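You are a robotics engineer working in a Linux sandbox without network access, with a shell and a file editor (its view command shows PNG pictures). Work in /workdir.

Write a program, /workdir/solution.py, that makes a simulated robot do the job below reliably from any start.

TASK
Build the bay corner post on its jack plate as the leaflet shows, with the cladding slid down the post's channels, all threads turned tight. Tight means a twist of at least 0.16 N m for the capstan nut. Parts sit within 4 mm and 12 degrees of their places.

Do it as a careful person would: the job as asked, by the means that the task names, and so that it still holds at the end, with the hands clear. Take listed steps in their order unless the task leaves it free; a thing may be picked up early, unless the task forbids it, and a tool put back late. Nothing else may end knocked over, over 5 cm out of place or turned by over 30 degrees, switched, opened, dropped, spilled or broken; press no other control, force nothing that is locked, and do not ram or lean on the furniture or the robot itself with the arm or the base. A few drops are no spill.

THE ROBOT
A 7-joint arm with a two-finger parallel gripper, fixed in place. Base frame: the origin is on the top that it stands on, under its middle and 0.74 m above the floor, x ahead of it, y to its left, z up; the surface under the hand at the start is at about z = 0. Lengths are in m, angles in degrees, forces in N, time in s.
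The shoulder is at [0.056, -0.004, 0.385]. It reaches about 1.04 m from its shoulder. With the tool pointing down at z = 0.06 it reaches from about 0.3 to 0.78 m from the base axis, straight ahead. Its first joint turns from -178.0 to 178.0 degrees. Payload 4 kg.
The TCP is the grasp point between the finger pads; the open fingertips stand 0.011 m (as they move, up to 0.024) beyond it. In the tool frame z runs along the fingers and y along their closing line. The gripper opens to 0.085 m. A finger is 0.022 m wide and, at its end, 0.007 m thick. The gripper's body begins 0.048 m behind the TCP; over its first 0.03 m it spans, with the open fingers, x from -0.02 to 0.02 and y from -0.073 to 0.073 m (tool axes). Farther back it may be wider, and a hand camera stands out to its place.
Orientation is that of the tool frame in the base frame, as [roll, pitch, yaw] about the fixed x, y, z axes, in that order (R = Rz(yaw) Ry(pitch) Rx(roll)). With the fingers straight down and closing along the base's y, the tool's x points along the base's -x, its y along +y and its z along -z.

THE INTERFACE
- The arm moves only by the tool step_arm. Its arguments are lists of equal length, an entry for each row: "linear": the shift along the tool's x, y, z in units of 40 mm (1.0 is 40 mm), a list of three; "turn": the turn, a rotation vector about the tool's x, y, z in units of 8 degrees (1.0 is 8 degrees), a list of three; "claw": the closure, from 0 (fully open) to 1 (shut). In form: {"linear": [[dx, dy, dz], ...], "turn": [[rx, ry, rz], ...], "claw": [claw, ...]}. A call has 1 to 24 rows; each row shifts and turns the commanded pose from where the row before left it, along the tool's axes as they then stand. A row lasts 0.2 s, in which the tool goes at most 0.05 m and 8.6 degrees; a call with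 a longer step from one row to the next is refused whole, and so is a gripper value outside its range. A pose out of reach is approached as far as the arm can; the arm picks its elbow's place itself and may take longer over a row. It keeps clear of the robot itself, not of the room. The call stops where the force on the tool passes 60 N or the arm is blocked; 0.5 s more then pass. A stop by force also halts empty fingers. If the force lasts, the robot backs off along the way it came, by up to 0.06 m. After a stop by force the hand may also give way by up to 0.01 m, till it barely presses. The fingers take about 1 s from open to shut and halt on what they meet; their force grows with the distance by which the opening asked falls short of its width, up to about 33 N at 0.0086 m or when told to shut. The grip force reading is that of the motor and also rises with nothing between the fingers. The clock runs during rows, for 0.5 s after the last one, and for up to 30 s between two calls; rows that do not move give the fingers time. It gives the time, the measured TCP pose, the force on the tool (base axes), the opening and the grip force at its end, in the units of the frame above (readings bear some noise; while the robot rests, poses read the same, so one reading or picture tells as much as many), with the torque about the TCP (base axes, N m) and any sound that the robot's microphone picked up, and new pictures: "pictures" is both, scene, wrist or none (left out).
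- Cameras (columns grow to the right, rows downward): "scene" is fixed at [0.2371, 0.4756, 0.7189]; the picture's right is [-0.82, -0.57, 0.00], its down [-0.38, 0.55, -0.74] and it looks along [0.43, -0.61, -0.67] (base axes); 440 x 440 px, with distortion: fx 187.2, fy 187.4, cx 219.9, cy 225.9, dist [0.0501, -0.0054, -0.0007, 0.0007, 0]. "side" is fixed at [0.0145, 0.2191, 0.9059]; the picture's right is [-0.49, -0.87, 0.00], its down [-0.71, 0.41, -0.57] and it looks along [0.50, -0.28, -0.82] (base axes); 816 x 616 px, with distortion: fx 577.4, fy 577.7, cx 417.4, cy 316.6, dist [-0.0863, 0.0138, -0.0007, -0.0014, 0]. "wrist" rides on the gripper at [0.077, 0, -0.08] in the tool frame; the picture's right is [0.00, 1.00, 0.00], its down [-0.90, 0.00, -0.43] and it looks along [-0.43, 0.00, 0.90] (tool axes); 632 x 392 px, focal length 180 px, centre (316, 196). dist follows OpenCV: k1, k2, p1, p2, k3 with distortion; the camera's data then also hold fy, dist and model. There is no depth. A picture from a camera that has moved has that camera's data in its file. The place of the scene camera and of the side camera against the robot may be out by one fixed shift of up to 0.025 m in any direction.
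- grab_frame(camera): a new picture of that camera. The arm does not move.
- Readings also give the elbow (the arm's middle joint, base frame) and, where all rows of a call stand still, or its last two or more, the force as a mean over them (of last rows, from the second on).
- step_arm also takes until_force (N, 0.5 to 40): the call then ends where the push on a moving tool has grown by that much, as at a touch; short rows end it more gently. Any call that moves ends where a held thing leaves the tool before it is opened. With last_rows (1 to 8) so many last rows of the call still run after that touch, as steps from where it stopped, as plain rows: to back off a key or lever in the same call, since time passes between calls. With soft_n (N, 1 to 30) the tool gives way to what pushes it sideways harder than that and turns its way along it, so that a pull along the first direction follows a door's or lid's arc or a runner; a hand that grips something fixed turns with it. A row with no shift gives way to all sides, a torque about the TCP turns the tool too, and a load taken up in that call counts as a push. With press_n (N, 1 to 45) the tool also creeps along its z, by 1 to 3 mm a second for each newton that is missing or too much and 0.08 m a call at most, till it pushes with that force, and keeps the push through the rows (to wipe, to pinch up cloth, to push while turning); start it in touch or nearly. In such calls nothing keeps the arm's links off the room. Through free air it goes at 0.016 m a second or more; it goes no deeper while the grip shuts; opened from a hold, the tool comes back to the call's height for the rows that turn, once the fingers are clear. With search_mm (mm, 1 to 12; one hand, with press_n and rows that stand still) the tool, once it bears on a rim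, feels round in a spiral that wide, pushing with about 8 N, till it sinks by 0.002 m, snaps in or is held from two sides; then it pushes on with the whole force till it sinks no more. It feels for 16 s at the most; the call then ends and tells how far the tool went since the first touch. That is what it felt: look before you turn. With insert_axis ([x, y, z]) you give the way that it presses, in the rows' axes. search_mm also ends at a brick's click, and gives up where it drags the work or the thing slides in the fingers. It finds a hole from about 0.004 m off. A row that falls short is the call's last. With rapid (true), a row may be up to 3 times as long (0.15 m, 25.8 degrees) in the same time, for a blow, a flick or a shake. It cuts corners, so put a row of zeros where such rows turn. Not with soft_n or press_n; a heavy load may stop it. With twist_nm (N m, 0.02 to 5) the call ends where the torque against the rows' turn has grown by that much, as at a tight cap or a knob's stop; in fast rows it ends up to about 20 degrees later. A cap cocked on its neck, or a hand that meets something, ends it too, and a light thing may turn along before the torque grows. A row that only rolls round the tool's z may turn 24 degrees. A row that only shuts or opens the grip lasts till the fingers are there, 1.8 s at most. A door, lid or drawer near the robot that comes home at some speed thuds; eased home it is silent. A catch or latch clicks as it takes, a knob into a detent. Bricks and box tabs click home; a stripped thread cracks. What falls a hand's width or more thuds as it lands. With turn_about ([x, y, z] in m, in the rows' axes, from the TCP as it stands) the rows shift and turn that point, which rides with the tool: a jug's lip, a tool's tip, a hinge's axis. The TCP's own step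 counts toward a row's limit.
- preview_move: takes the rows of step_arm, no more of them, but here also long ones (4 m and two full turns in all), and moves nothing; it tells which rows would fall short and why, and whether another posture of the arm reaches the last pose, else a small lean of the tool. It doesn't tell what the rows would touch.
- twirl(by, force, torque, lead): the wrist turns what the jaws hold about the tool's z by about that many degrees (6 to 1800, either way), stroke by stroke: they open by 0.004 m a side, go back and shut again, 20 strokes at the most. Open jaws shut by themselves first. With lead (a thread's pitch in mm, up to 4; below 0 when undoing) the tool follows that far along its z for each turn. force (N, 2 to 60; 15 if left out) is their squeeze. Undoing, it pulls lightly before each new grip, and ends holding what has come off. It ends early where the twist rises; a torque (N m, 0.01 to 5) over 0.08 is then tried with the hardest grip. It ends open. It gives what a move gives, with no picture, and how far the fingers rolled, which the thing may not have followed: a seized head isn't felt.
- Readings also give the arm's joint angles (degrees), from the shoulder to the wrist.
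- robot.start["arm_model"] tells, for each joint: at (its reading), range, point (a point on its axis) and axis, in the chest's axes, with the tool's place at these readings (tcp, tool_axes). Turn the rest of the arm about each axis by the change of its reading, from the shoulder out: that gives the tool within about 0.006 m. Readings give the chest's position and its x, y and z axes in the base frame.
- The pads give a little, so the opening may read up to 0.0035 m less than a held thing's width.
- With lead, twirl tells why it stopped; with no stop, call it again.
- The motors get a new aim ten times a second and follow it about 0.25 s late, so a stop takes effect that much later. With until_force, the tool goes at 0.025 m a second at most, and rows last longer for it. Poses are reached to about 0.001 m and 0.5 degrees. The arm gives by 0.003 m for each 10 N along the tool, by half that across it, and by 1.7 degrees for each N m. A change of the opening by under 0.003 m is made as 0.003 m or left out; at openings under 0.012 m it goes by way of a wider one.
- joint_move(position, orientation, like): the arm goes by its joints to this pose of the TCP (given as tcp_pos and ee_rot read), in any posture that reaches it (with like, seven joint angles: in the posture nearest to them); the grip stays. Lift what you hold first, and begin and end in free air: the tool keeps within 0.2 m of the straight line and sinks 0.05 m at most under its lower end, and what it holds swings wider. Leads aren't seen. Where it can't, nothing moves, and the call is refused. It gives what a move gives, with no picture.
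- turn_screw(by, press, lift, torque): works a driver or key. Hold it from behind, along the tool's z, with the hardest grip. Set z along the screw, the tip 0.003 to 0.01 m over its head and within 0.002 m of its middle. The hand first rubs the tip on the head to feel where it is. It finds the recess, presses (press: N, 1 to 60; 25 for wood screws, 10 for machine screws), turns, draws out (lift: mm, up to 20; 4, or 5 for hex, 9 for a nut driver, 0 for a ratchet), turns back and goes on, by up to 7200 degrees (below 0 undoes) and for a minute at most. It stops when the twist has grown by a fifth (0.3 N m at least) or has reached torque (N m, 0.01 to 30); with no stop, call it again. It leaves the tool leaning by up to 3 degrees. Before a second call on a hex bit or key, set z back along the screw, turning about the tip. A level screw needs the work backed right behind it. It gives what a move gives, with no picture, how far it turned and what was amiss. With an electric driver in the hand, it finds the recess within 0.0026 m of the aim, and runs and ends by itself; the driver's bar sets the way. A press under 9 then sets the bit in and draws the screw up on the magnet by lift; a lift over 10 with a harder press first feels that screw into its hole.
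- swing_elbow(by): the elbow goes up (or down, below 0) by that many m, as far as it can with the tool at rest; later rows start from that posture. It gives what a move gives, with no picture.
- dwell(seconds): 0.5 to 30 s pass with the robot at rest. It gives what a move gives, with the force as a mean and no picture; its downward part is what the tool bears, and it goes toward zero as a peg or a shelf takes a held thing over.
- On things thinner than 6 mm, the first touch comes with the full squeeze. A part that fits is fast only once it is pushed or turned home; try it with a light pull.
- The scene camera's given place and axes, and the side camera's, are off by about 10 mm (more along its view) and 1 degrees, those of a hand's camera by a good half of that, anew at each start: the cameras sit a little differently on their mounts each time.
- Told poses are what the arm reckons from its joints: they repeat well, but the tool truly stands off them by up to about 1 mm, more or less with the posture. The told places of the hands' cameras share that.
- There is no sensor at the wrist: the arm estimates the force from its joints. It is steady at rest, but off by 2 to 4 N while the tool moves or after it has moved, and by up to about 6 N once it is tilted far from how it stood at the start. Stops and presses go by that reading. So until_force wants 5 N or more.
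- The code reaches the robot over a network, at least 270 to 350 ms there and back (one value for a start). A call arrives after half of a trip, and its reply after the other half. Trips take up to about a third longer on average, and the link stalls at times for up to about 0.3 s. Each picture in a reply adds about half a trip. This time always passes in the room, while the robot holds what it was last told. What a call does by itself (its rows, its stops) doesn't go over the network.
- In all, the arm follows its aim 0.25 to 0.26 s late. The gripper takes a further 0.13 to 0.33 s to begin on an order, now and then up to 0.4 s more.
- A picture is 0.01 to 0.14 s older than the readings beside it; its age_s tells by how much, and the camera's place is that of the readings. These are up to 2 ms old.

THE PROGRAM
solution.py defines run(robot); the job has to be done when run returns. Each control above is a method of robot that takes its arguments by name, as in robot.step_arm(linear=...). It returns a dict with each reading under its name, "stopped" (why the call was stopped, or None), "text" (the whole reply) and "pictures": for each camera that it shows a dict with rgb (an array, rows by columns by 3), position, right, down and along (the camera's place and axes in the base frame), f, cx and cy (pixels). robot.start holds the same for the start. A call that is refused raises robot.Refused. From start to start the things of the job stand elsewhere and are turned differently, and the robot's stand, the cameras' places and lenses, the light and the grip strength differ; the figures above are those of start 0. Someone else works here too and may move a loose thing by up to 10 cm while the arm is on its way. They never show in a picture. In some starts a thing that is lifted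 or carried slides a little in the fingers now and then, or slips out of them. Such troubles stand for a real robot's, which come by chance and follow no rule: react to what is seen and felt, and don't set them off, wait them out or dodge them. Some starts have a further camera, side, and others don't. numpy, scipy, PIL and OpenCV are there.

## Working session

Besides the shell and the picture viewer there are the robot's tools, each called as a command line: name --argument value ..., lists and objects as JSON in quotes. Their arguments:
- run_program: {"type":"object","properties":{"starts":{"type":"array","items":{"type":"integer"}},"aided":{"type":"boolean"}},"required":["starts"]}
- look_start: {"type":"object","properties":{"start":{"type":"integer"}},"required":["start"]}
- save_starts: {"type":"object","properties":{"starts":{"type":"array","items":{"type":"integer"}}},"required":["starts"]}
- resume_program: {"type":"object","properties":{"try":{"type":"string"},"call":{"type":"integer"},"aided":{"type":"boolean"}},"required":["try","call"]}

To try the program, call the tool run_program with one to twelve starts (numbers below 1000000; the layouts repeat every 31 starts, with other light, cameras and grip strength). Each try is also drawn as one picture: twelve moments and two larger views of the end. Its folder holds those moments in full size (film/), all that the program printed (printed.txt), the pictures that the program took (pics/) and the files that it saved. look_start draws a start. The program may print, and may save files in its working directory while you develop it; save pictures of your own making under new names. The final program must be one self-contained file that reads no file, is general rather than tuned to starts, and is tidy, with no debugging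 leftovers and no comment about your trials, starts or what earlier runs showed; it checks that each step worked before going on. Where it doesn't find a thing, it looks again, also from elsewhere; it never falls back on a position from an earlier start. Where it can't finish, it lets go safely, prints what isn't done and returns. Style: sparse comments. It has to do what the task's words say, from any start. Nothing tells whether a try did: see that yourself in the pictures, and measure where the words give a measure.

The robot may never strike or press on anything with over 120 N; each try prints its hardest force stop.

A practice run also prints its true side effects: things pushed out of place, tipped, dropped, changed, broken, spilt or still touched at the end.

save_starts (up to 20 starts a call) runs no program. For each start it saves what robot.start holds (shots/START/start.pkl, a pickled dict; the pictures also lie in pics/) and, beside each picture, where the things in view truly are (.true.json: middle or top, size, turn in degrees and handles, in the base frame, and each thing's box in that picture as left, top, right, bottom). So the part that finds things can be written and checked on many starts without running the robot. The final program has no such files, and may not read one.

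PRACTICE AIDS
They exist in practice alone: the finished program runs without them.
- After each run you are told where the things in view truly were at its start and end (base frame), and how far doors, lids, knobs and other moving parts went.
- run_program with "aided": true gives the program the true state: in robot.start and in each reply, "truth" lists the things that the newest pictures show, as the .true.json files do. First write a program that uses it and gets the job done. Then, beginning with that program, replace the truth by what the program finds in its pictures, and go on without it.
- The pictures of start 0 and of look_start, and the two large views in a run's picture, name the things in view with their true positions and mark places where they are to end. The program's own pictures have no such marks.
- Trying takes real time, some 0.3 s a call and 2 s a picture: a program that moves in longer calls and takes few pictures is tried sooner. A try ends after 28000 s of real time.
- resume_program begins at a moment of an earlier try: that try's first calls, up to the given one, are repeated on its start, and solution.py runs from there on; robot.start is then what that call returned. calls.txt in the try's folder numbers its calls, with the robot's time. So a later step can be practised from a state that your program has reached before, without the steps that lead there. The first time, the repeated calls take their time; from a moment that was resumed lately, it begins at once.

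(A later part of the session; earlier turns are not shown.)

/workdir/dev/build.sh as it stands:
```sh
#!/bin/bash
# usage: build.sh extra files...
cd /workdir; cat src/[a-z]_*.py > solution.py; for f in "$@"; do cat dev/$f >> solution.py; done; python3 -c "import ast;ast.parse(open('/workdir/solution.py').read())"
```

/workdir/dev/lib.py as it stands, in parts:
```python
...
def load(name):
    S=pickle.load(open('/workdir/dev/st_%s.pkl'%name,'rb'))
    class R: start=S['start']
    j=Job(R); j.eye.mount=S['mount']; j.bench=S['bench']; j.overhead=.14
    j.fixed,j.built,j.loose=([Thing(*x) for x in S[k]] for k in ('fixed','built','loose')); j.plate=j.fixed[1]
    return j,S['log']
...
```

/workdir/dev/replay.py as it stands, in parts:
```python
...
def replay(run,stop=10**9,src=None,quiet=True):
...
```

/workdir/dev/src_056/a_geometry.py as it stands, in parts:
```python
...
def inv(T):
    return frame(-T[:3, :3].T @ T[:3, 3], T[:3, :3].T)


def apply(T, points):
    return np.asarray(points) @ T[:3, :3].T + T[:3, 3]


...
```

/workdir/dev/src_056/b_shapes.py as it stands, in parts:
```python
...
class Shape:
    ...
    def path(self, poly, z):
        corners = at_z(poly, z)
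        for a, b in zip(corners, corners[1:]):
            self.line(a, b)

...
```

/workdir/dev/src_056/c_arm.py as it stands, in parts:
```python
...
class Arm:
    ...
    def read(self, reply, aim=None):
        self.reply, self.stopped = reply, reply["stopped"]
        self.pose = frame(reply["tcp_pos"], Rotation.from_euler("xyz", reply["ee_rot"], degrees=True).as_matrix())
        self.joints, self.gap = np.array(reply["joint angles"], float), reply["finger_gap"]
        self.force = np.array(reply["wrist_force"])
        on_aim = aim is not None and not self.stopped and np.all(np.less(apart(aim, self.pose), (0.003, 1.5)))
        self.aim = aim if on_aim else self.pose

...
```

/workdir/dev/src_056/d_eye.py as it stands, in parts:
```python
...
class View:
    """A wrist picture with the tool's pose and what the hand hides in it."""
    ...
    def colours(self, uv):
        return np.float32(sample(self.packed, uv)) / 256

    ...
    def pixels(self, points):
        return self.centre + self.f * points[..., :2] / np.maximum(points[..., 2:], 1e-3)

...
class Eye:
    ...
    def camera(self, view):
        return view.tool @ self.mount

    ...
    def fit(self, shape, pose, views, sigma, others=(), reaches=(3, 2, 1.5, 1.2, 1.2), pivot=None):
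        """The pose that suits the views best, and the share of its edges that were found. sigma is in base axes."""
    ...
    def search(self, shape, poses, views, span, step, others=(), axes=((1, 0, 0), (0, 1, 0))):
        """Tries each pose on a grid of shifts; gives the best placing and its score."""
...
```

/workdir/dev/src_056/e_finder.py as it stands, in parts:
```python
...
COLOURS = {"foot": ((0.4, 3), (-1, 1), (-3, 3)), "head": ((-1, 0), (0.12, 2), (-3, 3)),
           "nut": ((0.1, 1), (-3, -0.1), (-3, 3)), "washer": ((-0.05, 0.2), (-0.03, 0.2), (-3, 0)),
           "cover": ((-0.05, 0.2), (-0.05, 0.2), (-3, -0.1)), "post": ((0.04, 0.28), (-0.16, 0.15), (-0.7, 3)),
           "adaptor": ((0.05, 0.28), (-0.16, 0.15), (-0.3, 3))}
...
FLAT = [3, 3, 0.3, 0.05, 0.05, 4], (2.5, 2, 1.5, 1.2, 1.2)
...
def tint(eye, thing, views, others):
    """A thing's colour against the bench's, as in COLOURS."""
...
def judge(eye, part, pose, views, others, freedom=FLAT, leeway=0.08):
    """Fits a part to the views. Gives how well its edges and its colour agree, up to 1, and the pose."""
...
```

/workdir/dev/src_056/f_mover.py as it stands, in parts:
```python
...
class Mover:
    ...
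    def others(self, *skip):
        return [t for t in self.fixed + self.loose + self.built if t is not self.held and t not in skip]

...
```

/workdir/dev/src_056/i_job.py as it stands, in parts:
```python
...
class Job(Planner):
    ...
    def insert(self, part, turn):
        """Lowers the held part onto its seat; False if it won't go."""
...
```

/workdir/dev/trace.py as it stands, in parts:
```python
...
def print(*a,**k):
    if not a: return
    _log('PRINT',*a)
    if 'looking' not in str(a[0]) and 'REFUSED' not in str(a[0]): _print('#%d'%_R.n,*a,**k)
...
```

```bash
cd /workdir; cat src/i_*; cat dev/dbg.py dev/trace.py dev/lib.py
```

```text
# ---------------------------------------------------------------- the job

ORDER = ("nut", "washer", "foot", "post", "cover", "adaptor", "adaptor", "head")
TIGHT_NUT = 0.014


class Job(Planner):
    def pick(self, part, grasp, play):
        arm = self.arm
        self.missed.append(part.pose @ grasp.pose)
        arm.open_to(grasp.width + play)
        entry = backed(grasp.pose, grasp.slide)
        self.travel(self.ladder(part.pose @ entry, self.overhead + 0.005)[-1])
        for from_afar in (True, False):
            view = self.picture()
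            if not self.confirm(part, [view], 0.012):
                raise Lost(part, "has moved")
            for stray in self.strays([view], part):
                if norm(stray.middle - part.middle) < 0.25:
                    raise Lost(stray, "has moved")
            if from_afar and not self.descend(part.pose @ entry, part.corners[:, 2].max() + 0.012):
                raise Lost(part, "is not free to be gripped")
        for stop in [entry] * bool(grasp.slide) + [grasp.pose]:
            if not self.lower(part.pose @ stop, 10, 0.01):
                raise Lost(part, "is not free to be gripped")
            if not self.confirm(part, [self.picture()]):
                raise Lost(part, "has moved")
            arm.settle(part.pose @ stop)
        arm.open_to(0)
        if abs(arm.gap + 0.001 - grasp.width) > 0.004:
            raise Lost(part, "is not between the fingers")
        self.held, self.grip, self.came_from = part, inv(arm.pose) @ part.pose, part.pose
        self.width, self.slide = grasp.width, grasp.slide
        self.missed.pop()

    def check_grip(self, view):
        """Measures how the held part sits in the fingers, where it may have slid down or swung."""
        part, tool, others = self.held, self.tool_in(view), self.others()
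        pads, pose, across = apply(tool, [0, 0, 0.008]), tool @ self.grip, np.cross(UP, tool[:3, 1])

        def fit(guess):
            found, quality = self.eye.fit(part.shape, guess, [view], [2, 2, 1.5, 1.5, 1.5, 1.5], others, pivot=pads)
            slide = apply(found @ inv(pose), pads) - pads
            unlikely = np.clip(40 * (norm(slide * [1, 1, slide[2] > 0]) - 0.002), 0, 0.2)
            return quality - unlikely - 4 * norm(slide) - 0.004 * apart(found, pose)[1], found

        guesses, slid = [pose], [raised(swung(pose, pads, tool[:3, 1] * a), -0.008) for a in range(-24, 25, 2)]
        for width in (0.25, 1.2):
            found = [self.eye.search(part.shape, [P], [view], 0.013, 0.001, others, (UP, across * width)) for P in slid]
            guesses += [guess for _, guess in ranked(pair[::-1] for pair in found)[:2]]
        merit, pose = ranked(map(fit, guesses))[0]
        if merit > 0.3:
            part.pose, self.grip = pose, inv(tool) @ pose

    def release(self, play):
        self.arm.open_to(self.width + play)
        self.held = None
        if self.slide:
            self.go(backed(self.arm.aim, self.slide), step=0.015)

    def stand(self, part, pose):
        """Stands the held part on the bench."""
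        self.travel(self.ladder(pose @ inv(self.grip), self.overhead + 0.005)[-1])
        self.check_grip(self.picture())
        if not self.descend(raised(pose, 0.02) @ inv(self.grip), 0):
            self.occupied.append(apply(pose, part.shape.middle) * [1, 1, 0])
            self.rise()
            raise Blocked("the place for it is not free")
        self.check_grip(self.picture())
        if self.lower(raised(pose, 0.008) @ inv(self.grip), 10):
            self.lower(raised(pose, -0.002) @ inv(self.grip), 6, 0.002)
        part.pose = pose
        self.release(0.016)
        self.rise()
        if tilt(pose) > 10:
            raise Lost(part, "was not set down upright")

    def track(self, base, views, others):
        """Updates the place of what a part goes onto. The stack turns freely on the stud."""
        for turns, least in (((0,), 0.42), (range(-40, 41, 2), 0.58)):
            poses = [spun(base.pose, turn) for turn in turns]
            guess, score = self.eye.search(base.shape, poses, views, 0.002, 0.0005, others)
            pose, quality = self.eye.fit(base.shape, guess, views, [1.5, 1.5, 0.3, 0.05, 0.05, 1.5], others)
            if min(score, quality) > least:
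                self.turn_stack(wrap(bearing(pose[:3, 0]) - bearing(base.pose[:3, 0])))
                base.pose = pose
                return

    def turn_stack(self, degrees):
        for thing in self.built:
            thing.pose = spun(thing.pose, degrees)

    def align(self, part, turn, offset):
        """Brings the held part just over its seat, judging both from the same pictures."""
        base, (mouth, rest) = self.base(part), np.array(SEAT_HEIGHTS[part.kind]) * MM
        for height in (0.012, 0.004):
            view = self.picture()
            self.check_grip(view)
            self.track(base, [view], self.others(base) + [part])
            aim = raised(self.seat(part, turn) @ frame(offset), mouth + height - rest) @ inv(self.grip)
            self.go(aim)
            self.arm.settle(aim, self.grip[:3, 3])

    def insert(self, part, turn):
        """Lowers the held part onto its seat; False if it won't go."""
        arm = self.arm
        mouth, rest = np.array(SEAT_HEIGHTS[part.kind]) * MM
        outward = np.array({"cover": [1, 1, 0], "adaptor": [1, 0, 0]}.get(part.kind, [0, 0, 0]))
        self.travel(raised(self.seat(part, turn), mouth + 0.025 - rest) @ inv(self.grip))
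        for x, y in ((0, 0), (0, 0), (0.8, 0), (-0.8, 0), (0, 1), (0, -1)):
            self.align(part, turn, (0.6 * outward + [x, y, 0]) * MM)
            for force in (8, 12, 16, 20):
                self.lower(raised(arm.aim, rest - 0.003 - (arm.aim @ self.grip)[2, 3]), force, 0.005)
                if part.pose[2, 3] < rest + 0.004:
                    return True
                if force > 8 and part.pose[2, 3] > mouth - 0.008:
                    break
            self.go(raised(arm.aim, mouth + 0.025 - part.pose[2, 3]), step=0.015)
        return False

    def skew(self, part):
        return wrap(bearing((inv(self.bench) @ part.pose)[:3, 0]), 90) if PERIOD[part.kind] else 0.0

    def square_up(self, part):
        """Turns the stack, by the part just set on it, back into line with the plate."""
        skew = self.skew(part)
        if abs(skew) > 4:
            turns = np.linspace(0, skew, 2 + int(abs(skew) / 2))[1:]
            self.go(*[swung(self.arm.aim, part.pose[:3, 3], -UP * turn) for turn in turns])
            self.turn_stack(-skew)

    def screw(self, nut):
        """Runs the nut down the stud till it is tight."""
        arm, top = self.arm, self.arm.pose[2, 3]
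        for _ in range(10):
            arm.read(self.robot.twirl(by=720, force=20, torque=0.3, lead=2.0))
            if "torque asked for" in (arm.stopped or ""):
                nut.pose = raised(nut.pose, arm.pose[2, 3] - top)
                return
        raise Trouble("the nut does not come tight")

    def nearest_seat(self, part):
        seat = min((self.seat(part, turn) for turn in self.turns(part)), key=lambda T: apart(T, part.pose)[1])
        if part.kind == "nut":
            seat[2, 3] = np.clip(part.pose[2, 3], TIGHT_NUT, seat[2, 3])
        return seat

    def sits(self, part):
        """Whether a part is on its seat, though the stack may be turned and the nut loose."""
        seat = self.nearest_seat(part)
        off = (part.pose - seat)[:3, 3]
        return norm(off[:2]) < 0.003 and abs(off[2]) < 0.0035 and tilt(part.pose) < 8 and apart(part.pose, seat)[1] < 45

    def look_back(self, part):
        """Draws back from the part that was just let go, and makes sure that it is on its seat."""
        others = self.others(part)
        self.go(raised(self.arm.aim, 0.04))
        views = [self.picture()]
        self.rise()
        for heading in (90, -90, None):
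            poses = [part.pose, self.nearest_seat(part)]
            guess, score = self.eye.search(part.shape, poses, views, 0.003, 0.001, others)
            pose, quality = self.eye.fit(part.shape, guess, views, [2, 2, 2, 0.5, 0.5, 2], others)
            if (score + quality) / 2 > 0.45:
                part.pose = pose
                if self.sits(part):
                    return
            if heading is not None:
                views += self.look_at(part.middle, bearing(part.middle) + heading, 0.2, 20)
        raise Lost(part, "is not on its seat")

    def push(self, part, T, gap, stroke, on_top):
        """Pushes a part along the bench with the fingertips, and finds it again."""
        arm = self.arm
        arm.open_to(gap)
        self.travel(self.ladder(T, self.overhead + 0.005)[-1])
        if self.descend(T, part.corners[:, 2].max()) and self.lower(T, 10, 0.01):
            if on_top:
                self.lower(raised(T, -0.012), 6, 0.002)
                self.go(raised(arm.aim, -0.002))
            self.lower(shifted(arm.aim, stroke), 15, 0.01)
            part.pose = shifted(part.pose, (arm.pose - T)[:3, 3] * [1, 1, 0])
            self.go(shifted(arm.aim, 0.008 * (UP if on_top else -stroke / norm(stroke))))
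        raise Lost(part, "had to be pushed into the open")

    def shift(self, parts):
        """Moves the first of these parts that can be gripped to a better place, or else pushes the first."""
        for part in parts:
            plan = self.plan_shifting(part)
            if plan:
                self.pick(part, plan.grasp, plan.play)
                return self.stand(part, plan.goal)
        part = parts[0]
        plan = self.plan_pushing(part)
        if plan:
            return self.push(part, *plan)
        if len(part.misread) > 1:
            raise Trouble(f"the {part.kind} cannot be gripped")
        part.misread.append(part.corners)
        raise Lost(part, "cannot be gripped as it seems to lie")

    def put_back(self):
        """Stands the held part on a free spot or where it came from; failing both, sets it down where it is."""
        part = self.held
        for pose in (self.best_stand(part, Grasp(inv(self.grip), self.width, slide=self.slide))[1], self.came_from):
            if self.held and pose is not None:
                with suppress(Blocked):
                    return self.stand(part, pose)
        self.lower(raised(self.arm.aim, -self.lowest(self.arm.aim)), 6)
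        self.release(0.01)
        raise Lost(part, "had to be set down")

    def attempt(self, part):
        """Seats the part, or else does what makes that possible. True once it is seated."""
        if part.kind != "nut" and self.sits(part) and abs(self.skew(part)) < 7:
            return True
        blockers = self.in_the_way(part)
        plan = None if blockers else self.plan_seating(part)
        if not plan:
            near = sorted((t for t in self.loose if norm(t.middle - part.middle) < 0.16),
                          key=lambda t: norm(t.middle - part.middle))
            self.shift(blockers or near)
            return False
        self.pick(part, plan.grasp, plan.play)
        if not (self.sits(part) or self.insert(part, plan.goal)):
            self.put_back()
            return False
        self.square_up(part)
        self.release(0.01)
        if part.kind == "nut":
            self.screw(part)
        self.look_back(part)
        return part.pose[2, 3] < TIGHT_NUT + 0.004 if part.kind == "nut" else abs(self.skew(part)) < 7

    def find_on_stack(self, part, views):
        """Looks for a part on its way into its seat or perched on top of it; False if it isn't there."""
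        base, others = self.base(part), self.others(part)
        self.track(base, views, self.others(base, part))
        mouth, rest = np.array(SEAT_HEIGHTS[part.kind]) * MM
        heights = np.arange(TIGHT_NUT if part.kind == "nut" else rest, mouth + 0.002, 0.002) - rest
        turns = self.turns(part) if PERIOD[part.kind] == 360 else (0,)
        spins = range(-45, 45, 5) if part.kind == "foot" else (0,)
        poses = [raised(self.seat(part, turn + spin), h) for turn in turns for spin in spins for h in heights]
        guesses = [self.eye.search(part.shape, poses, views, 0.002, 0.001, others)[0]]
        if part.kind not in PROFILES:
            perches = [raised(self.seat(part, turn), mouth - rest) for turn in range(0, PERIOD[part.kind] or 1, 5)]
            guesses.append(self.eye.search(part.shape, perches, views, 0.044, 0.002, others)[0])
        merit, pose = ranked(judge(self.eye, part, guess, views, others, UPRIGHT) for guess in guesses)[0]
        if merit > self.SURE:
            part.pose = pose
        return merit > self.SURE

    def recover(self, lost, part):
        """Draws back and finds the lost thing again, which may be the part at hand or another."""
        arm = self.arm
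        arm.open_to(arm.gap + 0.012)
        self.rise()
        arm.open_to(0.085)
        by_stack = lost is part and norm((lost.middle - self.plate.middle)[:2]) < 0.12
        views = self.look_round(lost.middle, 0.28 if by_stack else 0.33)
        if not (by_stack and views and self.find_on_stack(part, views)):
            self.refind(lost, views)

    def attempt_or_back_off(self, part):
        try:
            return self.attempt(part)
        except Blocked as blocked:
            self.blocks += 1
            if self.blocks > 4:
                raise
            stuck = self.held or part
            if self.held:
                self.missed.append(self.came_from @ inv(self.grip))
                self.put_back()
            raise Lost(stuck, f"was not moved, as {blocked}") from blocked

    def install(self, part):
        for _ in range(20):
            try:
                if self.attempt_or_back_off(part):
                    self.loose.remove(part)
                    self.built.append(part)
                    return
            except Lost as lost:
                print(f"{lost}; looking for it")
                self.recover(lost.part, part)
        raise Trouble(f"the {part.kind} would not go into place")

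    def withdraw(self):
        if self.held:
            with suppress(Lost):
                self.put_back()
        self.arm.open_to(self.arm.gap + 0.01)
        self.go(*self.ladder(self.arm.aim, 0.24)[1:])


def run(robot):
    job, parts = Job(robot), [Thing(kind) for kind in ORDER]
    try:
        job.survey(parts)
        for part in parts:
            job.install(part)
        print("The post is built.")
    except (Trouble, robot.Refused) as trouble:
        print(f"Stopped: {trouble}. Not fitted:", ", ".join(p.kind for p in parts if p not in job.built))
    try:
        job.withdraw()
    except (Trouble, robot.Refused) as trouble:
        print(f"Could not withdraw: {trouble}")
import pickle, time
np.set_printoptions(precision=2,suppress=True,linewidth=220)
class Spy:
    def __init__(s,r): s.r=r; s.start=r.start; s.Refused=r.Refused; s.log=[('start',{},r.start)]; s.n=0
    def __getattr__(s,k):
        def f(**kw):
            s.n+=1
            if s.n==1100: raise Trouble('DEV LIMIT')
            try: o=getattr(s.r,k)(**kw)
            except s.Refused as e: s.log.append((k,kw,str(e))); print('REFUSED',k,kw,e); raise
            s.log.append((k,kw,o))
            return o
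        return f
    def save(s): pickle.dump(s.log,open('log.pkl','wb'))
def show(a,tag=''):
    o=a.reply
    extra=[l for l in o['text'].split('\n') if l.split(':')[0] not in ('time','tcp_pos','ee_rot','wrist_force','wrist_torque','finger_gap','grasp_force','joint angles','elbow',"joints allow a turn about the tool's z of",'chest position','chest axes')]
    print('#%d'%a.robot.n,tag,'t',o['time'],'p',np.array(o['tcp_pos'])*1000,'F',o['wrist_force'],'T',o['wrist_torque'],'gap',o['finger_gap'],o['grasp_force'],'q3,7',o['joint angles'][2],o['joint angles'][6],extra or '')
def ps(T): return '%s tilt %s yaw %.2f'%(T[:3,3]*1000,np.degrees(T[:2,2]),bearing(T[:3,0]))
NAMES={'jack plate':'plate','capstan nut':'nut','thrust washer':'washer','post foot':'foot','corner post':'post','corner cover':'cover','frame adaptor':'adaptor','post head':'head','leaflet':'leaflet'}
def true_things(truth):
    out=[]
    for t in truth:
        k=NAMES.get(t['name'])
        if k is None: continue
        m=SHAPES[k].middle
        out.append(Thing(k,frame([*t['centre'][:2],t['foot_top_z'][0]],rot_z(t['yaw']))@frame([-m[0],-m[1],0])))
    return out

def quiet():
    import sys
    sys.stdout=open('dbg.txt','w',buffering=1)

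_run=run; _print=print
def _log(*a): _print(*a,file=_F)
def _wrap(cls,name,fmt):
    f=getattr(cls,name)
    def g(s,*a,**k):
        try: r=f(s,*a,**k)
        except Exception as e:
            _log('#%d'%_R.n,name,'RAISED',repr(e)); raise
        t=fmt(s,r,*a,**k)
        if t is not None: _log('#%d'%_R.n,name,t)
        return r
    setattr(cls,name,g)
def _rel(s,T): return ps(inv(s.bench)@T)
def _plan(s,r,p): return p.kind+(' none' if not r else ' lean %d w %d play %d goal %s'%(r[0].lean,r[0].width*1000,r[1]*1000,r[2] if np.ndim(r[2])==0 else _rel(s,r[2])))
def _arm(s): o=s.arm.reply; return 't %.0f z %.1f F %s gap %.1f stop %s'%(o['time'],o['tcp_pos'][2]*1000,o['wrist_force'],o['finger_gap']*1000,(s.arm.stopped or '')[:30])
def _err(p):
    for k,kw,o in _R.log[::-1]:
        if k=='grab_frame':
            c=[t for t in o.get('truth') or [] if NAMES.get(t['name'])==p.kind]
            if not c: return ''
            t=min(c,key=lambda t:norm(p.middle-t['centre']))
            return 'ERR %s tilt %.0f/%.0f'%(np.round((p.middle-t['centre'])*1000,1),tilt(p.pose),t.get('tilt',-1))
_wrap(Eye,'calibrate',lambda s,r,*a:'%s %s'%(r,ps(inv(NOMINAL_MOUNT)@s.mount)))
_S=0
def _srch(s,r,*a,**k):
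    global _S; _S=r[1]
_wrap(Eye,'search',_srch)
_wrap(Eye,'fit',lambda s,r,shape,pose,views,sigma,*a,**k:None if sigma[0] not in (1.5,2) or 'pivot' in k else '   %s q%.2f s%.2f d %s %s'%([n for n in SHAPES if SHAPES[n] is shape][0],r[1],_S,(apply(r[0],shape.middle)-apply(pose,shape.middle))*1000,rotvec(r[0][:3,:3]@pose[:3,:3].T)))
_wrap(Job,'find_leaflet',lambda s,r,v:'%d views %s'%(len(v),_rel(s,s.fixed[2].pose)))
_wrap(Job,'candidates',lambda s,r,k,c,l,n:'%s %s %s %s'%(k.kind,l,np.array([m for m,_ in r[:4]]),_rel(s,r[0][1])))
_wrap(Job,'inspect',lambda s,r,k,p,*a:'%s %.2f %s %s'%(k.kind,r[0],_rel(s,r[1]),_err(Thing(k.kind,r[1]))))
_cg=Job.check_grip
def _cg2(s,v):
    global _Q
    _Q=[]; g=s.grip; _cg(s,v); d=inv(g)@s.grip
    _log('#%d'%_R.n,'   grip',s.held.kind,np.array(_Q),'d',(apply(s.grip,s.held.shape.middle)-apply(g,s.held.shape.middle))*1000,g[:3,:3]@rotvec(d[:3,:3]),_err(s.held))
Job.check_grip=_cg2; _Q=[]
_wrap(Eye,'fit',lambda s,r,*a,**k:_Q.append(r[1]))
_j=judge
def judge(*a,**k):
    global _M
    r=_j(*a,**k); _M=r[0]; _MS.append(_M); return r
_MS=[0,0]
_wrap(Job,'confirm',lambda s,r,p,v,*a:None if r and _M>.5 else '  %s %s m%.2f %.2f %s'%(p.kind,r,_MS[-2],_M,_err(p)))
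_wrap(Job,'plan_seating',_plan); _wrap(Job,'plan_shifting',_plan)
_wrap(Job,'pick',lambda s,r,p,*a:p.kind+' '+_arm(s))
_wrap(Job,'lower',lambda s,r,T,f,*a:None if f==10 and r else '  %d %s %s'%(f,_arm(s),s.held and 'part z %.1f'%(s.held.pose[2,3]*1000)))
_wrap(Job,'insert',lambda s,r,p,t:'%s %s %s'%(p.kind,r,_rel(s,p.pose)))
_wrap(Job,'screw',lambda s,r,p:_rel(s,p.pose)+' '+_arm(s))
_wrap(Job,'look_back',lambda s,r,p:'%s %s %s'%(p.kind,_rel(s,p.pose),_err(p)))
_wrap(Job,'find_on_stack',lambda s,r,p,v:'%s %s m%.2f %s %s'%(p.kind,r,_M,_rel(s,p.pose),_err(p)))
_wrap(Job,'turn_stack',lambda s,r,a:'%.1f'%a if abs(a)>2 else None)
_wrap(Job,'stand',lambda s,r,p,*a:p.kind)
_wrap(Job,'refind',lambda s,r,p,v:p.kind+' '+_rel(s,p.pose))
def print(*a,**k):
    if not a: return
    _log('PRINT',*a)
    if 'looking' not in str(a[0]) and 'REFUSED' not in str(a[0]): _print('#%d'%_R.n,*a,**k)
def run(robot):
    global _F,_R
    _F=open('dbg.txt','w',buffering=1); _R=Spy(robot)
    try: _run(_R)
    except Exception:
        import traceback; _log(traceback.format_exc()); raise
    finally: _R.save()
_wrap(Job,'plan_pushing',lambda s,r,p:'%s %s'%(p.kind,r and 'top %s lean %.0f gap %.0f stroke %s from %s to %s'%(r[3],180-tilt(r[0]),r[1]*1000,r[2]*1000,p.middle*1000,(p.middle+r[2])*1000)))
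_wrap(Job,'descend',lambda s,r,*a:None if r else 'TOUCH '+_arm(s))
import glob,sys
for f in sorted(glob.glob('/workdir/src/[a-z]_*.py'))+['/workdir/dev/dbg.py']:
    exec(compile(open(f).read(),f,'exec'))
def overlay(eye,things,v,k=4,r=85,gamma=.7,c=None):
    uvs=[]
    for t in things:
        s=Sight(v,eye.camera(v),t.shape,t.pose,[o for o in things if o is not t]); uvs.append(v.pixels(apply(inv(eye.camera(v))@t.pose,s.points)))
    if c is None: c=(uvs[0].max(0)+uvs[0].min(0))/2 if len(uvs[0]) else np.array([316,196])
    c=np.clip(np.array(c).astype(int),r,[632-r,392-r])
    im=(255*(v.packed[c[1]-r:c[1]+r,c[0]-r:c[0]+r,::-1]/256/255)**gamma).astype(np.uint8)
    im=cv2.resize(im,None,fx=k,fy=k,interpolation=cv2.INTER_CUBIC).copy()
    for uv,col in zip(uvs,[(0,255,0),(255,0,255),(255,255,0),(0,128,255)]*5):
        for p in (uv-c+r+.5)*k-.5: cv2.circle(im,tuple(np.round(p).astype(int).tolist()),1,col,-1)
    return im
def tile(ims,n,f='/workdir/dev/v.jpg'):
    ims=list(ims)
    while len(ims)%n: ims.append(ims[0]*0)
    cv2.imwrite(f,np.vstack([np.hstack(ims[i:i+n]) for i in range(0,len(ims),n)]))
def load(name):
    S=pickle.load(open('/workdir/dev/st_%s.pkl'%name,'rb'))
    class R: start=S['start']
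    j=Job(R); j.eye.mount=S['mount']; j.bench=S['bench']; j.overhead=.14
    j.fixed,j.built,j.loose=([Thing(*x) for x in S[k]] for k in ('fixed','built','loose')); j.plate=j.fixed[1]
    return j,S['log']
def views_of(log,a,b):
    out=[]; gap=.085
    for i,(k,kw,o) in enumerate(log[:b+1]):
        if isinstance(o,str): continue
        gap=o.get('finger_gap',gap)
        if k=='grab_frame' and i>=a: v=View(o['pictures']['wrist'],gap); v.truth=o.get('truth'); v.call=i; out.append(v)
    return out
```

```bash
cd /workdir; python3 - <<'E'
import cv2,glob,numpy as np
fs=sorted(glob.glob('runs/056_start352/pics/*_wrist.png'))
print(len(fs),[f[-13:-10] for f in fs])
ims=[cv2.imread(f) for f in fs[14:26]]
for im,f in zip(ims,fs[14:26]): cv2.putText(im,f[-13:-10],(5,25),0,1,(0,0,255),2)
cv2.imwrite('dev/v.jpg',np.vstack([np.hstack(ims[i:i+3]) for i in range(0,12,3)]))
E
cat runs/056_start352/pics/061_wrist.json
```

```text
49 ['000', '005', '008', '010', '014', '018', '021', '024', '028', '031', '033', '036', '038', '041', '046', '049', '051', '061', '063', '066', '068', '071', '073', '076', '078', '081', '083', '086', '088', '092', '094', '096', '099', '101', '105', '107', '109', '111', '114', '116', '118', '120', '123', '125', '128', '131', '133', '135', '137']
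{"position": [0.5314, 0.1755, 0.3413], "right": [-0.7261, -0.6875, 0.0023], "down": [-0.6685, 0.7068, 0.2316], "along": [-0.1609, 0.1667, -0.9728], "f": 180.4, "cx": 316.0, "cy": 196.0, "age_s": 0.049}
```

View /workdir/dev/v.jpg

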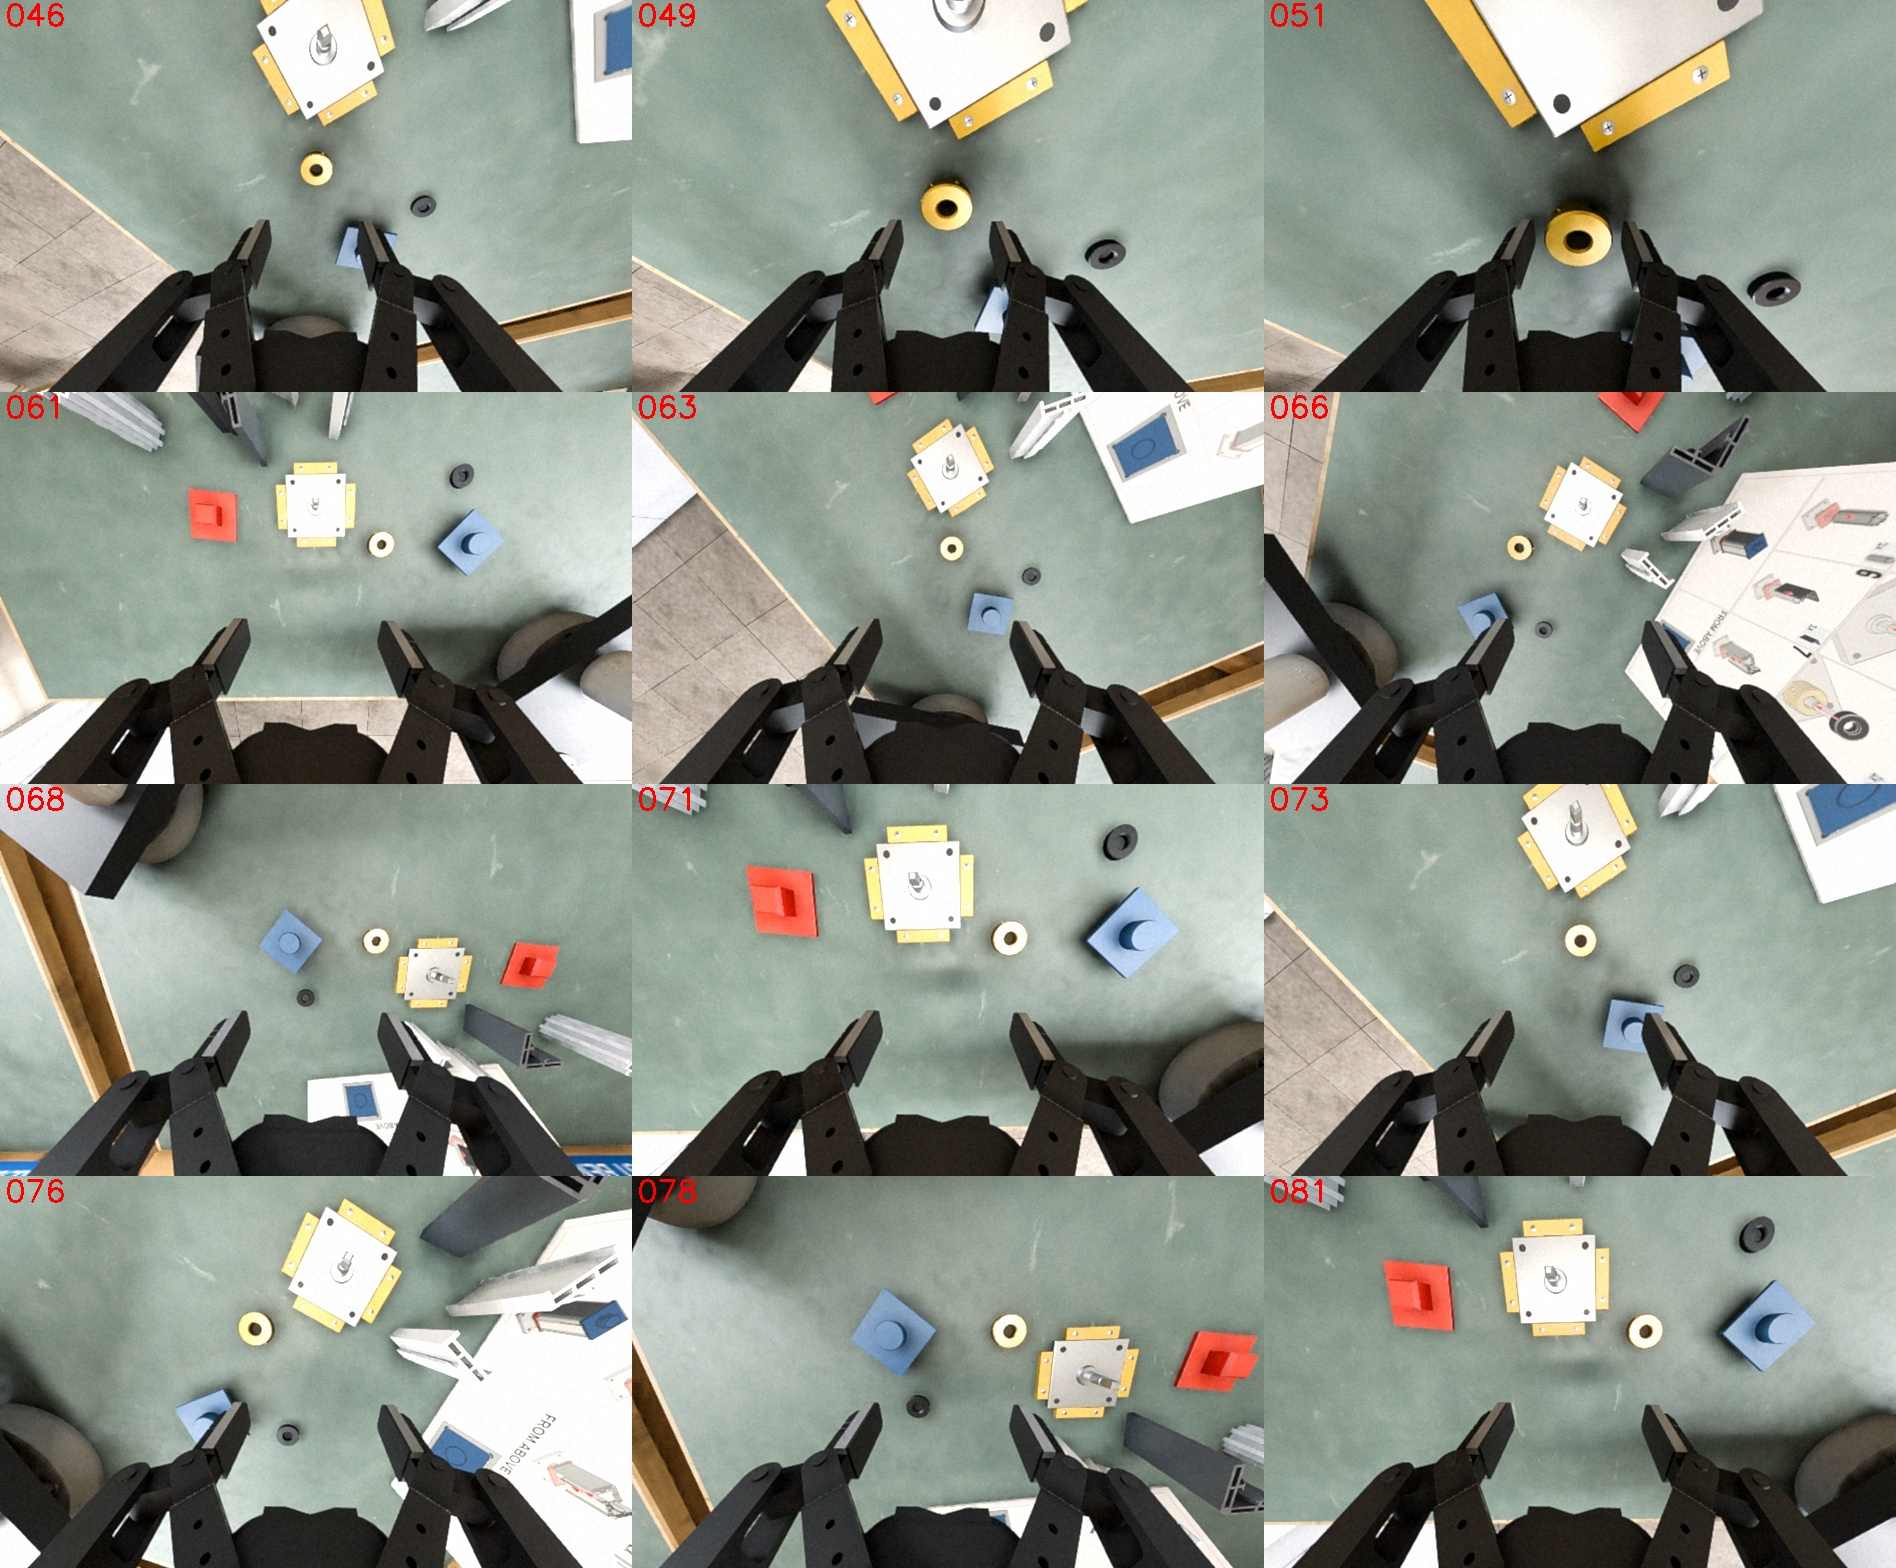

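```bash
cd /workdir; dev/build.sh dbg.py trace.py; wc -l solution.py
```

```text
2035 solution.py
```

run_program --starts '[352]' --aided true

```text
start 352: the program ran to its end; ended at 637 s after 237 calls; force stops 0; side effects: none; picture: runs/057_start352/film.png
truly, at the start (base frame, m): thrust washer middle [0.431, -0.069, 0.004], turned 155.0 degrees; post foot middle [0.693, 0.271, 0.015], turned -52.0 degrees; corner post middle [0.849, 0.242, 0.055], turned 20.0 degrees; frame adaptor middle [0.635, 0.016, 0.055], turned 31.0 degrees; frame adaptor middle [0.726, 0.053, 0.055], turned 112.0 degrees; corner cover middle [0.72, 0.149, 0.055], turned -130.0 degrees; post head middle [0.339, -0.007, 0.02], turned 5.0 degrees; capstan nut middle [0.446, 0.106, 0.009], turned -128.0 degrees; leaflet middle [0.779, -0.112, 0.133], turned -130.0 degrees; jack plate middle [0.573, 0.135, 0.03], turned -135.0 degrees
truly, at the end (base frame, m): thrust washer middle [0.573, 0.135, 0.036], turned -176.0 degrees; post foot middle [0.573, 0.135, 0.055], turned -44.0 degrees; corner post middle [0.573, 0.136, 0.101], turned 46.0 degrees; frame adaptor middle [0.55, 0.113, 0.101], turned -134.0 degrees; frame adaptor middle [0.596, 0.114, 0.101], turned -44.0 degrees; corner cover middle [0.572, 0.144, 0.101], turned 46.0 degrees; post head middle [0.572, 0.136, 0.158], turned 46.0 degrees; capstan nut middle [0.573, 0.135, 0.023], turned -121.0 degrees; jack plate middle [0.573, 0.135, 0.03], turned -136.0 degrees; leaflet middle [0.779, -0.112, 0.133], turned -130.0 degrees
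#235 The post is built.
```

```bash
cd /workdir; head -70 runs/057_start352/dbg.txt | cut -c1-200
```

```text
#8 find_leaflet 3 views [ 42.1  236.97   0.13] tilt [ 0.1  -0.03] yaw 3.68
#21 calibrate True [ 1.47  1.23 -2.5 ] tilt [-0.29  0.87] yaw -0.87
#21 calibrate True [ 1.47  1.22 -2.5 ] tilt [-0.29  0.87] yaw -0.87
#21 find_leaflet 8 views [ 40.08 217.31  -2.35] tilt [ 0.26 -0.13] yaw 6.67
#31 candidates foot () [0.75 0.35 0.31 0.27] [-182.    -11.88    0.47] tilt [0.04 0.03] yaw 83.30
#31 candidates head () [0.68 0.36 0.32 0.29] [264.92 -65.64   0.66] tilt [-0.01  0.02] yaw 49.84
#31 candidates nut () [0.66 0.23 0.18 0.16] [110.15 -69.69  -1.12] tilt [-0.  0.] yaw 0.01
#31 candidates washer () [0.7  0.23 0.16 0.11] [244.39  44.2    0.12] tilt [0.01 0.01] yaw 0.01
#31 candidates cover () [0.6  0.2  0.2  0.15] [-119.63   88.61   -0.46] tilt [0.02 0.03] yaw 5.51
#31 candidates post () [0.64 0.06 0.05 0.04] [-271.6   119.35    0.13] tilt [0.04 0.05] yaw 65.27
#31 candidates adaptor () [0.71 0.69 0.18 0.1 ] [ 69.91 120.6    0.15] tilt [-0.01  0.01] yaw 166.07
#31 candidates adaptor () [0.69 0.18 0.1  0.1 ] [-38.62 195.51  -0.36] tilt [ 0.01 -0.04] yaw -113.52
#31 plan_seating nut lean 0 w 44 play 16 goal 0
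#39 pick nut t 111 z 24.2 F [-1.3, -1.1, 0.8] gap 43.5 stop 
#43    grip nut [0.65 0.61 0.65 0.65 0.61] d [ 0.31  0.04 -0.59] [ 0.27 -0.94 -0.  ] ERR [-1.3 -0.3 -0.1] tilt 1/0
#43 fit    plate q0.81 s0.85 d [ 0.06 -0.08 -0.31] [-0.01  0.   -0.02]
#45    grip nut [0.67 0.65 0.67 0.64 0.67] d [ 0.1  -0.08 -0.07] [0.01 0.32 0.  ] ERR [-1.7 -0.6 -0.4] tilt 0/1
#45 fit    plate q0.86 s0.86 d [ 0.17  0.14 -0.32] [0.   0.   0.02]
#48 lower   8 t 125 z 51.5 F [1.3, -0.3, 0.5] gap 42.4 stop stopped in row 8: the force on part z 27.4
#48 insert nut True [ 0.62  0.03 27.36] tilt [ 0.34 -0.11] yaw 0.10
#53 screw [ 0.62  0.03 19.56] tilt [ 0.34 -0.11] yaw 0.10 t 328 z 43.3 F [-0.2, 0.1, 0.3] gap 64.0 stop the twist at the wrist rose to
#56 fit    nut q0.62 s0.64 d [-2.16 -0.55 -5.08] [ 0.1  -0.04  0.01]
#56 look_back nut [-0.31  0.3  14.49] tilt [ 0.45 -0.07] yaw 0.10 ERR [-0.7 -0.3  0.3] tilt 0/0
#56 plan_seating washer lean 0 w 36 play 16 goal 30
#64 pick washer t 347 z 25.7 F [-0.1, -0.9, 1.0] gap 35.1 stop 
#68    grip washer [0.68 0.71 0.7  0.71 0.7 ] d [-1.11 -0.26  1.77] [-0.44  0.11  0.  ] ERR [-2.5 -0.6 -2.5] tilt 0/0
#68 fit    plate q0.80 s0.81 d [ 0.08  0.04 -0.08] [ 0.    0.   -0.17]
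#75    grip washer [0.67 0.67 0.64 0.63 0.67] d [ 0.28 -0.05 -0.34] [-0.26  0.14  0.  ] ERR [-2.1 -0.8 -1.7] tilt 0/1
#75 fit    plate q0.81 s0.85 d [ 0.23 -0.09 -0.06] [ 0.01  0.   -0.04]
#78 lower   8 t 367 z 57.6 F [0.6, 0.7, 3.9] gap 35.1 stop  part z 30.3
#78 insert washer True [ 0.57 -0.55 30.35] tilt [ 0.05 -0.24] yaw 29.90
#82 fit    washer q0.70 s0.77 d [-1.66 -0.53 -3.19] [ 0.01 -0.02  0.  ]
#82 look_back washer [ 0.45 -0.43 28.81] tilt [ 0.02 -0.01] yaw 29.79 ERR [-1.6 -0.2 -3.2] tilt 0/0
#82 plan_seating foot lean 0 w 33 play 16 goal 90
#90 pick foot t 388 z 31.4 F [-0.7, -0.8, 0.3] gap 32.7 stop 
#94    grip foot [0.66 0.67 0.67 0.67 0.67] d [-0.07  0.76  0.3 ] [ 0.04 -0.04 -0.27] ERR [-0.7 -0.  -0.1] tilt 0/0
#94 fit    plate q0.69 s0.77 d [-0.05  0.17 -0.04] [0.   0.   0.28]
#96    grip foot [0.62 0.63 0.62 0.62 0.62] d [-0.07  0.    0.09] [-0.08 -0.2  -0.06] ERR [-0.7 -0.7 -0.1] tilt 0/0
#96 fit    plate q0.69 s0.79 d [0.12 0.41 0.22] [ 0.    0.   -0.06]
#99 lower   8 t 403 z 71.6 F [-0.1, -1.8, 3.2] gap 32.7 stop  part z 39.8
#99 insert foot True [ 0.31  0.11 39.83] tilt [-0.23 -0.08] yaw 89.87
#103 fit    foot q0.58 s0.72 d [0.39 0.64 0.67] [0.37 0.85 0.36]
#103 look_back foot [-0.33 -0.29 40.51] tilt [-0.58  0.78] yaw 90.22 ERR [-0.7  0.2  0.5] tilt 1/0
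#103 plan_seating post lean 20 w 54 play 16 goal 90
#111 pick post t 423 z 99.5 F [-1.1, 0.1, 0.6] gap 54.0 stop 
#117    grip post [0.81 0.83 0.8  0.83 0.81] d [-0.21  0.12 -0.12] [-0.43  0.   -0.16] ERR [-0.8 -0.9 -0.3] tilt 0/0
#117 fit    foot q0.78 s0.79 d [-0.73 -0.28 -0.15] [-0.   0.   0.5]
#121    grip post [0.79 0.82 0.79 0.82 0.79] d [-0.08 -0.05 -0.01] [ 0.02 -0.1   0.03] ERR [-0.3 -0.4 -0.2] tilt 0/0
#121 fit    foot q0.68 s0.72 d [-0.9  -0.4  -0.03] [-0.   0.  -0.4]
#123 lower   8 t 444 z 145.8 F [0.4, -3.6, -1.9] gap 54.0 stop stopped in row 7: the force on part z 46.0
#123 insert post True [ 0.1  -0.32 45.99] tilt [-0.03  0.01] yaw 90.29
#126 fit    post q0.80 s0.67 d [ 0.18  0.14 -0.48] [ 0.29  0.12 -0.1 ]
#126 look_back post [-0.96 -1.28 45.51] tilt [0.09 0.31] yaw 90.19 ERR [-1.1  0.1 -0.5] tilt 0/0
#126 plan_seating cover lean 0 w 64 play 16 goal 180
#136 pick cover t 463 z 101.3 F [-1.0, -0.1, 1.0] gap 64.5 stop 
#141    grip cover [0.73 0.73 0.73 0.73 0.74] d [ 0.06 -0.04 -0.01] [ 0.12 -0.3   0.08] ERR [-0.2  0.4 -0.1] tilt 0/0
#141 fit    post q0.75 s0.55 d [ 0.03 -0.15 -0.01] [-0.01  0.01  0.28]
#148    grip cover [0.72 0.72 0.71 0.72 0.71] d [ 0.    0.09 -0.05] [-0.14 -0.05  0.09] ERR [ 0.2  0.4 -0. ] tilt 0/0
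#148 fit    post q0.70 s0.55 d [-0.02 -0.1  -0.01] [-0.01  0.01 -0.15]
#155 lower   8 t 496 z 147.1 F [-1.0, -1.5, 0.9] gap 64.5 stop stopped in row 24: the force o part z 45.4
#155 insert cover True [-1.86 -1.05 45.45] tilt [-0.58 -0.29] yaw -179.94
#158 fit    cover q0.73 s0.70 d [-0.05  0.4   0.11] [ 0.07 -0.15  0.64]
#158 look_back cover [-1.61 -0.55 45.55] tilt [-0.42 -0.35] yaw -179.30 ERR [-0.3  0.2 -0.5] tilt 1/0
#158 plan_seating adaptor lean 0 w 54 play 16 goal 0
#168 pick adaptor t 513 z 103.9 F [-1.0, -2.8, 2.7] gap 54.0 stop 
#173    grip adaptor [0.81 0.81 0.81 0.81 0.81] d [-0.19 -0.14  0.92] [-0.07  0.15 -0.06] ERR [ 0.1  0.2 -0.3] tilt 0/0
#173 fit    post q0.80 s0.64 d [ 0.32 -0.02  0.06] [0.  0.  0.3]
#175    grip adaptor [0.8  0.8  0.79 0.8  0.79] d [0.04 0.03 0.03] [-0.04  0.07  0.01] ERR [-0.6 -0.7  0. ] tilt 0/0
#175 fit    post q0.80 s0.63 d [ 0.07 -0.07  0.08] [-0.    0.   -0.01]
#182 lower   8 t 541 z 150.1 F [0.1, -0.1, 0.0] gap 54.0 stop stopped in row 24: the force o part z 45.7
```

```bash
cd /workdir; cat > dev/t120.py <<'E'
import sys,pickle; sys.path.insert(0,'/workdir/dev')
from replay import *
ns,j,log=replay('057_start352',32)
th=lambda L:[(t.kind,t.pose) for t in L]
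pickle.dump(dict(start=log[0][2],mount=j.eye.mount,bench=j.bench,fixed=th(j.fixed),built=th(j.built),loose=th(j.loose),log=log[:45]),open('/workdir/dev/st_352.pkl','wb'))
E
python3 dev/t120.py
cat > dev/t121.py <<'E'
exec(open('/workdir/dev/lib.py').read())
import json
j,log=load('352')
def pv(f,gap=.085):
    d=json.load(open(f[:-4]+'.json')); d['rgb']=cv2.imread(f)[...,::-1].copy(); return View(d,gap)
fs=sorted(glob.glob('/workdir/runs/056_start352/pics/*_wrist.png'))
V={int(f[-13:-10]):pv(f) for f in fs}
nut=next(t for t in j.loose if t.kind=='nut'); j.loose.remove(nut); others=j.others()
views=[V[k] for k in (71,73,76,78)]
pose,s=j.eye.search(nut.shape,[nut.pose],views,.03,.001,others); pose,q=j.eye.fit(nut.shape,pose,views,FLAT[0],others); nut.pose=pose
print('score',s,'quality',q,'judge',judge(j.eye,nut,pose,views,others)[0],'tint',tint(j.eye,nut,views,others),COLOURS['nut'])
for k,v in V.items():
    uv=v.pixels(apply(inv(j.eye.camera(v))@pose,nut.shape.core))
    print(k,tint(j.eye,nut,[v],others),np.median(v.colours(uv[None])[0],0))
E
python3 dev/t121.py
```

```text
score 0.8751441111125478 quality 0.5949252253584543 judge 0.2420402080915787 tint [ 0.07 -0.02  0.37] ((0.1, 1), (-3, -0.1), (-3, 3))
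0 [ 0.27 -0.58 -0.2 ] [177.36 149.23  67.16]
5 [ 0.07 -0.    0.38] [246.95 243.59 225.02]
8 [ 0.07 -0.03  0.38] [243.99 242.28 220.05]
10 [ 0.07 -0.    0.26] [245.59 242.8  226.06]
14 [ 0.3  -0.93 -0.56] [160.06 119.71  47.69]
18 [ 0.18 -0.3   0.12] [235.09 198.07 121.83]
21 [ 0.21 -0.41  0.14] [229.22 196.64 124.43]
24 [ 0.19 -0.33  0.27] [253.31 224.64 147.83]
28 [ 0.08 -0.12  0.33] [252.48 249.9  214.67]
31 [0. 0. 0.] [40.13 36.71 32.69]
33 [ 0.09 -0.2   0.26] [237.76 230.35 187.34]
36 [ 0.11 -0.2   0.23] [233.82 221.63 169.24]
38 [ 0.11 -0.05  0.12] [216.64 208.81 174.93]
41 [ 0.16 -0.39 -0.53] [96.95 97.92 67.51]
46 [ 0.12 -0.22  0.34] [251.13 235.62 173.62]
49 [ 0.22 -0.48  0.21] [250.79 216.91 122.27]
51 [ 0.3  -0.69 -0.17] [201.36 160.31  63.8 ]
61 [0.07 0.05 0.35] [254.3  254.1  251.88]
63 [ 0.07 -0.07  0.42] [254.2  254.03 220.39]
66 [ 0.14 -0.17  0.37] [253.49 235.31 182.85]
68 [0.08 0.02 0.44] [254.16 253.97 241.29]
71 [0.07 0.06 0.34] [254.27 253.88 253.17]
73 [ 0.07 -0.01  0.4 ] [254.31 254.21 232.88]
76 [ 0.08 -0.09  0.32] [253.95 253.68 209.88]
78 [ 0.08 -0.02  0.49] [254.2  253.72 228.69]
81 [0.07 0.01 0.42] [254.25 253.97 240.38]
83 [ 0.07 -0.01  0.36] [253.34 253.56 232.39]
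86 [ 0.11 -0.21  0.34] [254.   245.53 184.61]
88 [ 0.09 -0.05  0.5 ] [254.11 251.85 222.25]
92 [0. 0. 0.] [43.37 40.48 35.96]
94 [ 0.07 -0.12  0.23] [252.84 251.52 212.71]
96 [ 0.15 -0.22  0.34] [254.05 232.93 171.34]
99 [0.06 0.03 0.39] [254.2  253.29 241.76]
101 [ 0.22 -0.38  0.21] [249.97 213.45 130.22]
105 [0. 0. 0.] [252.82 251.05 236.86]
107 [0. 0. 0.] [32.43 31.34 28.47]
109 [ 0.29 -0.76 -0.14] [225.11 181.78  76.22]
111 [ 0.24 -0.6   0.04] [251.22 211.15 103.83]
114 [0. 0. 0.] [213.8  172.91  76.81]
116 [0. 0. 0.] [33.06 30.78 28.29]
118 [ 0.26 -0.52  0.01] [243.33 196.73 107.7 ]
120 [ 0.22 -0.41  0.15] [252.36 211.71 125.92]
123 [ 0.1  -0.31  0.2 ] [254.55 244.73 165.13]
125 [0. 0. 0.] [0. 0. 0.]
128 [ 0.27 -0.45  0.1 ] [235.53 192.38 112.98]
131 [ 0.1  -0.3   0.22] [252.77 243.47 170.34]
133 [ 0.16 -0.32  0.25] [254.34 231.98 156.5 ]
135 [ 0.12 -0.27  0.3 ] [254.52 242.07 166.96]
137 [ 0.22 -0.5   0.11] [249.64 214.78 117.85]
```

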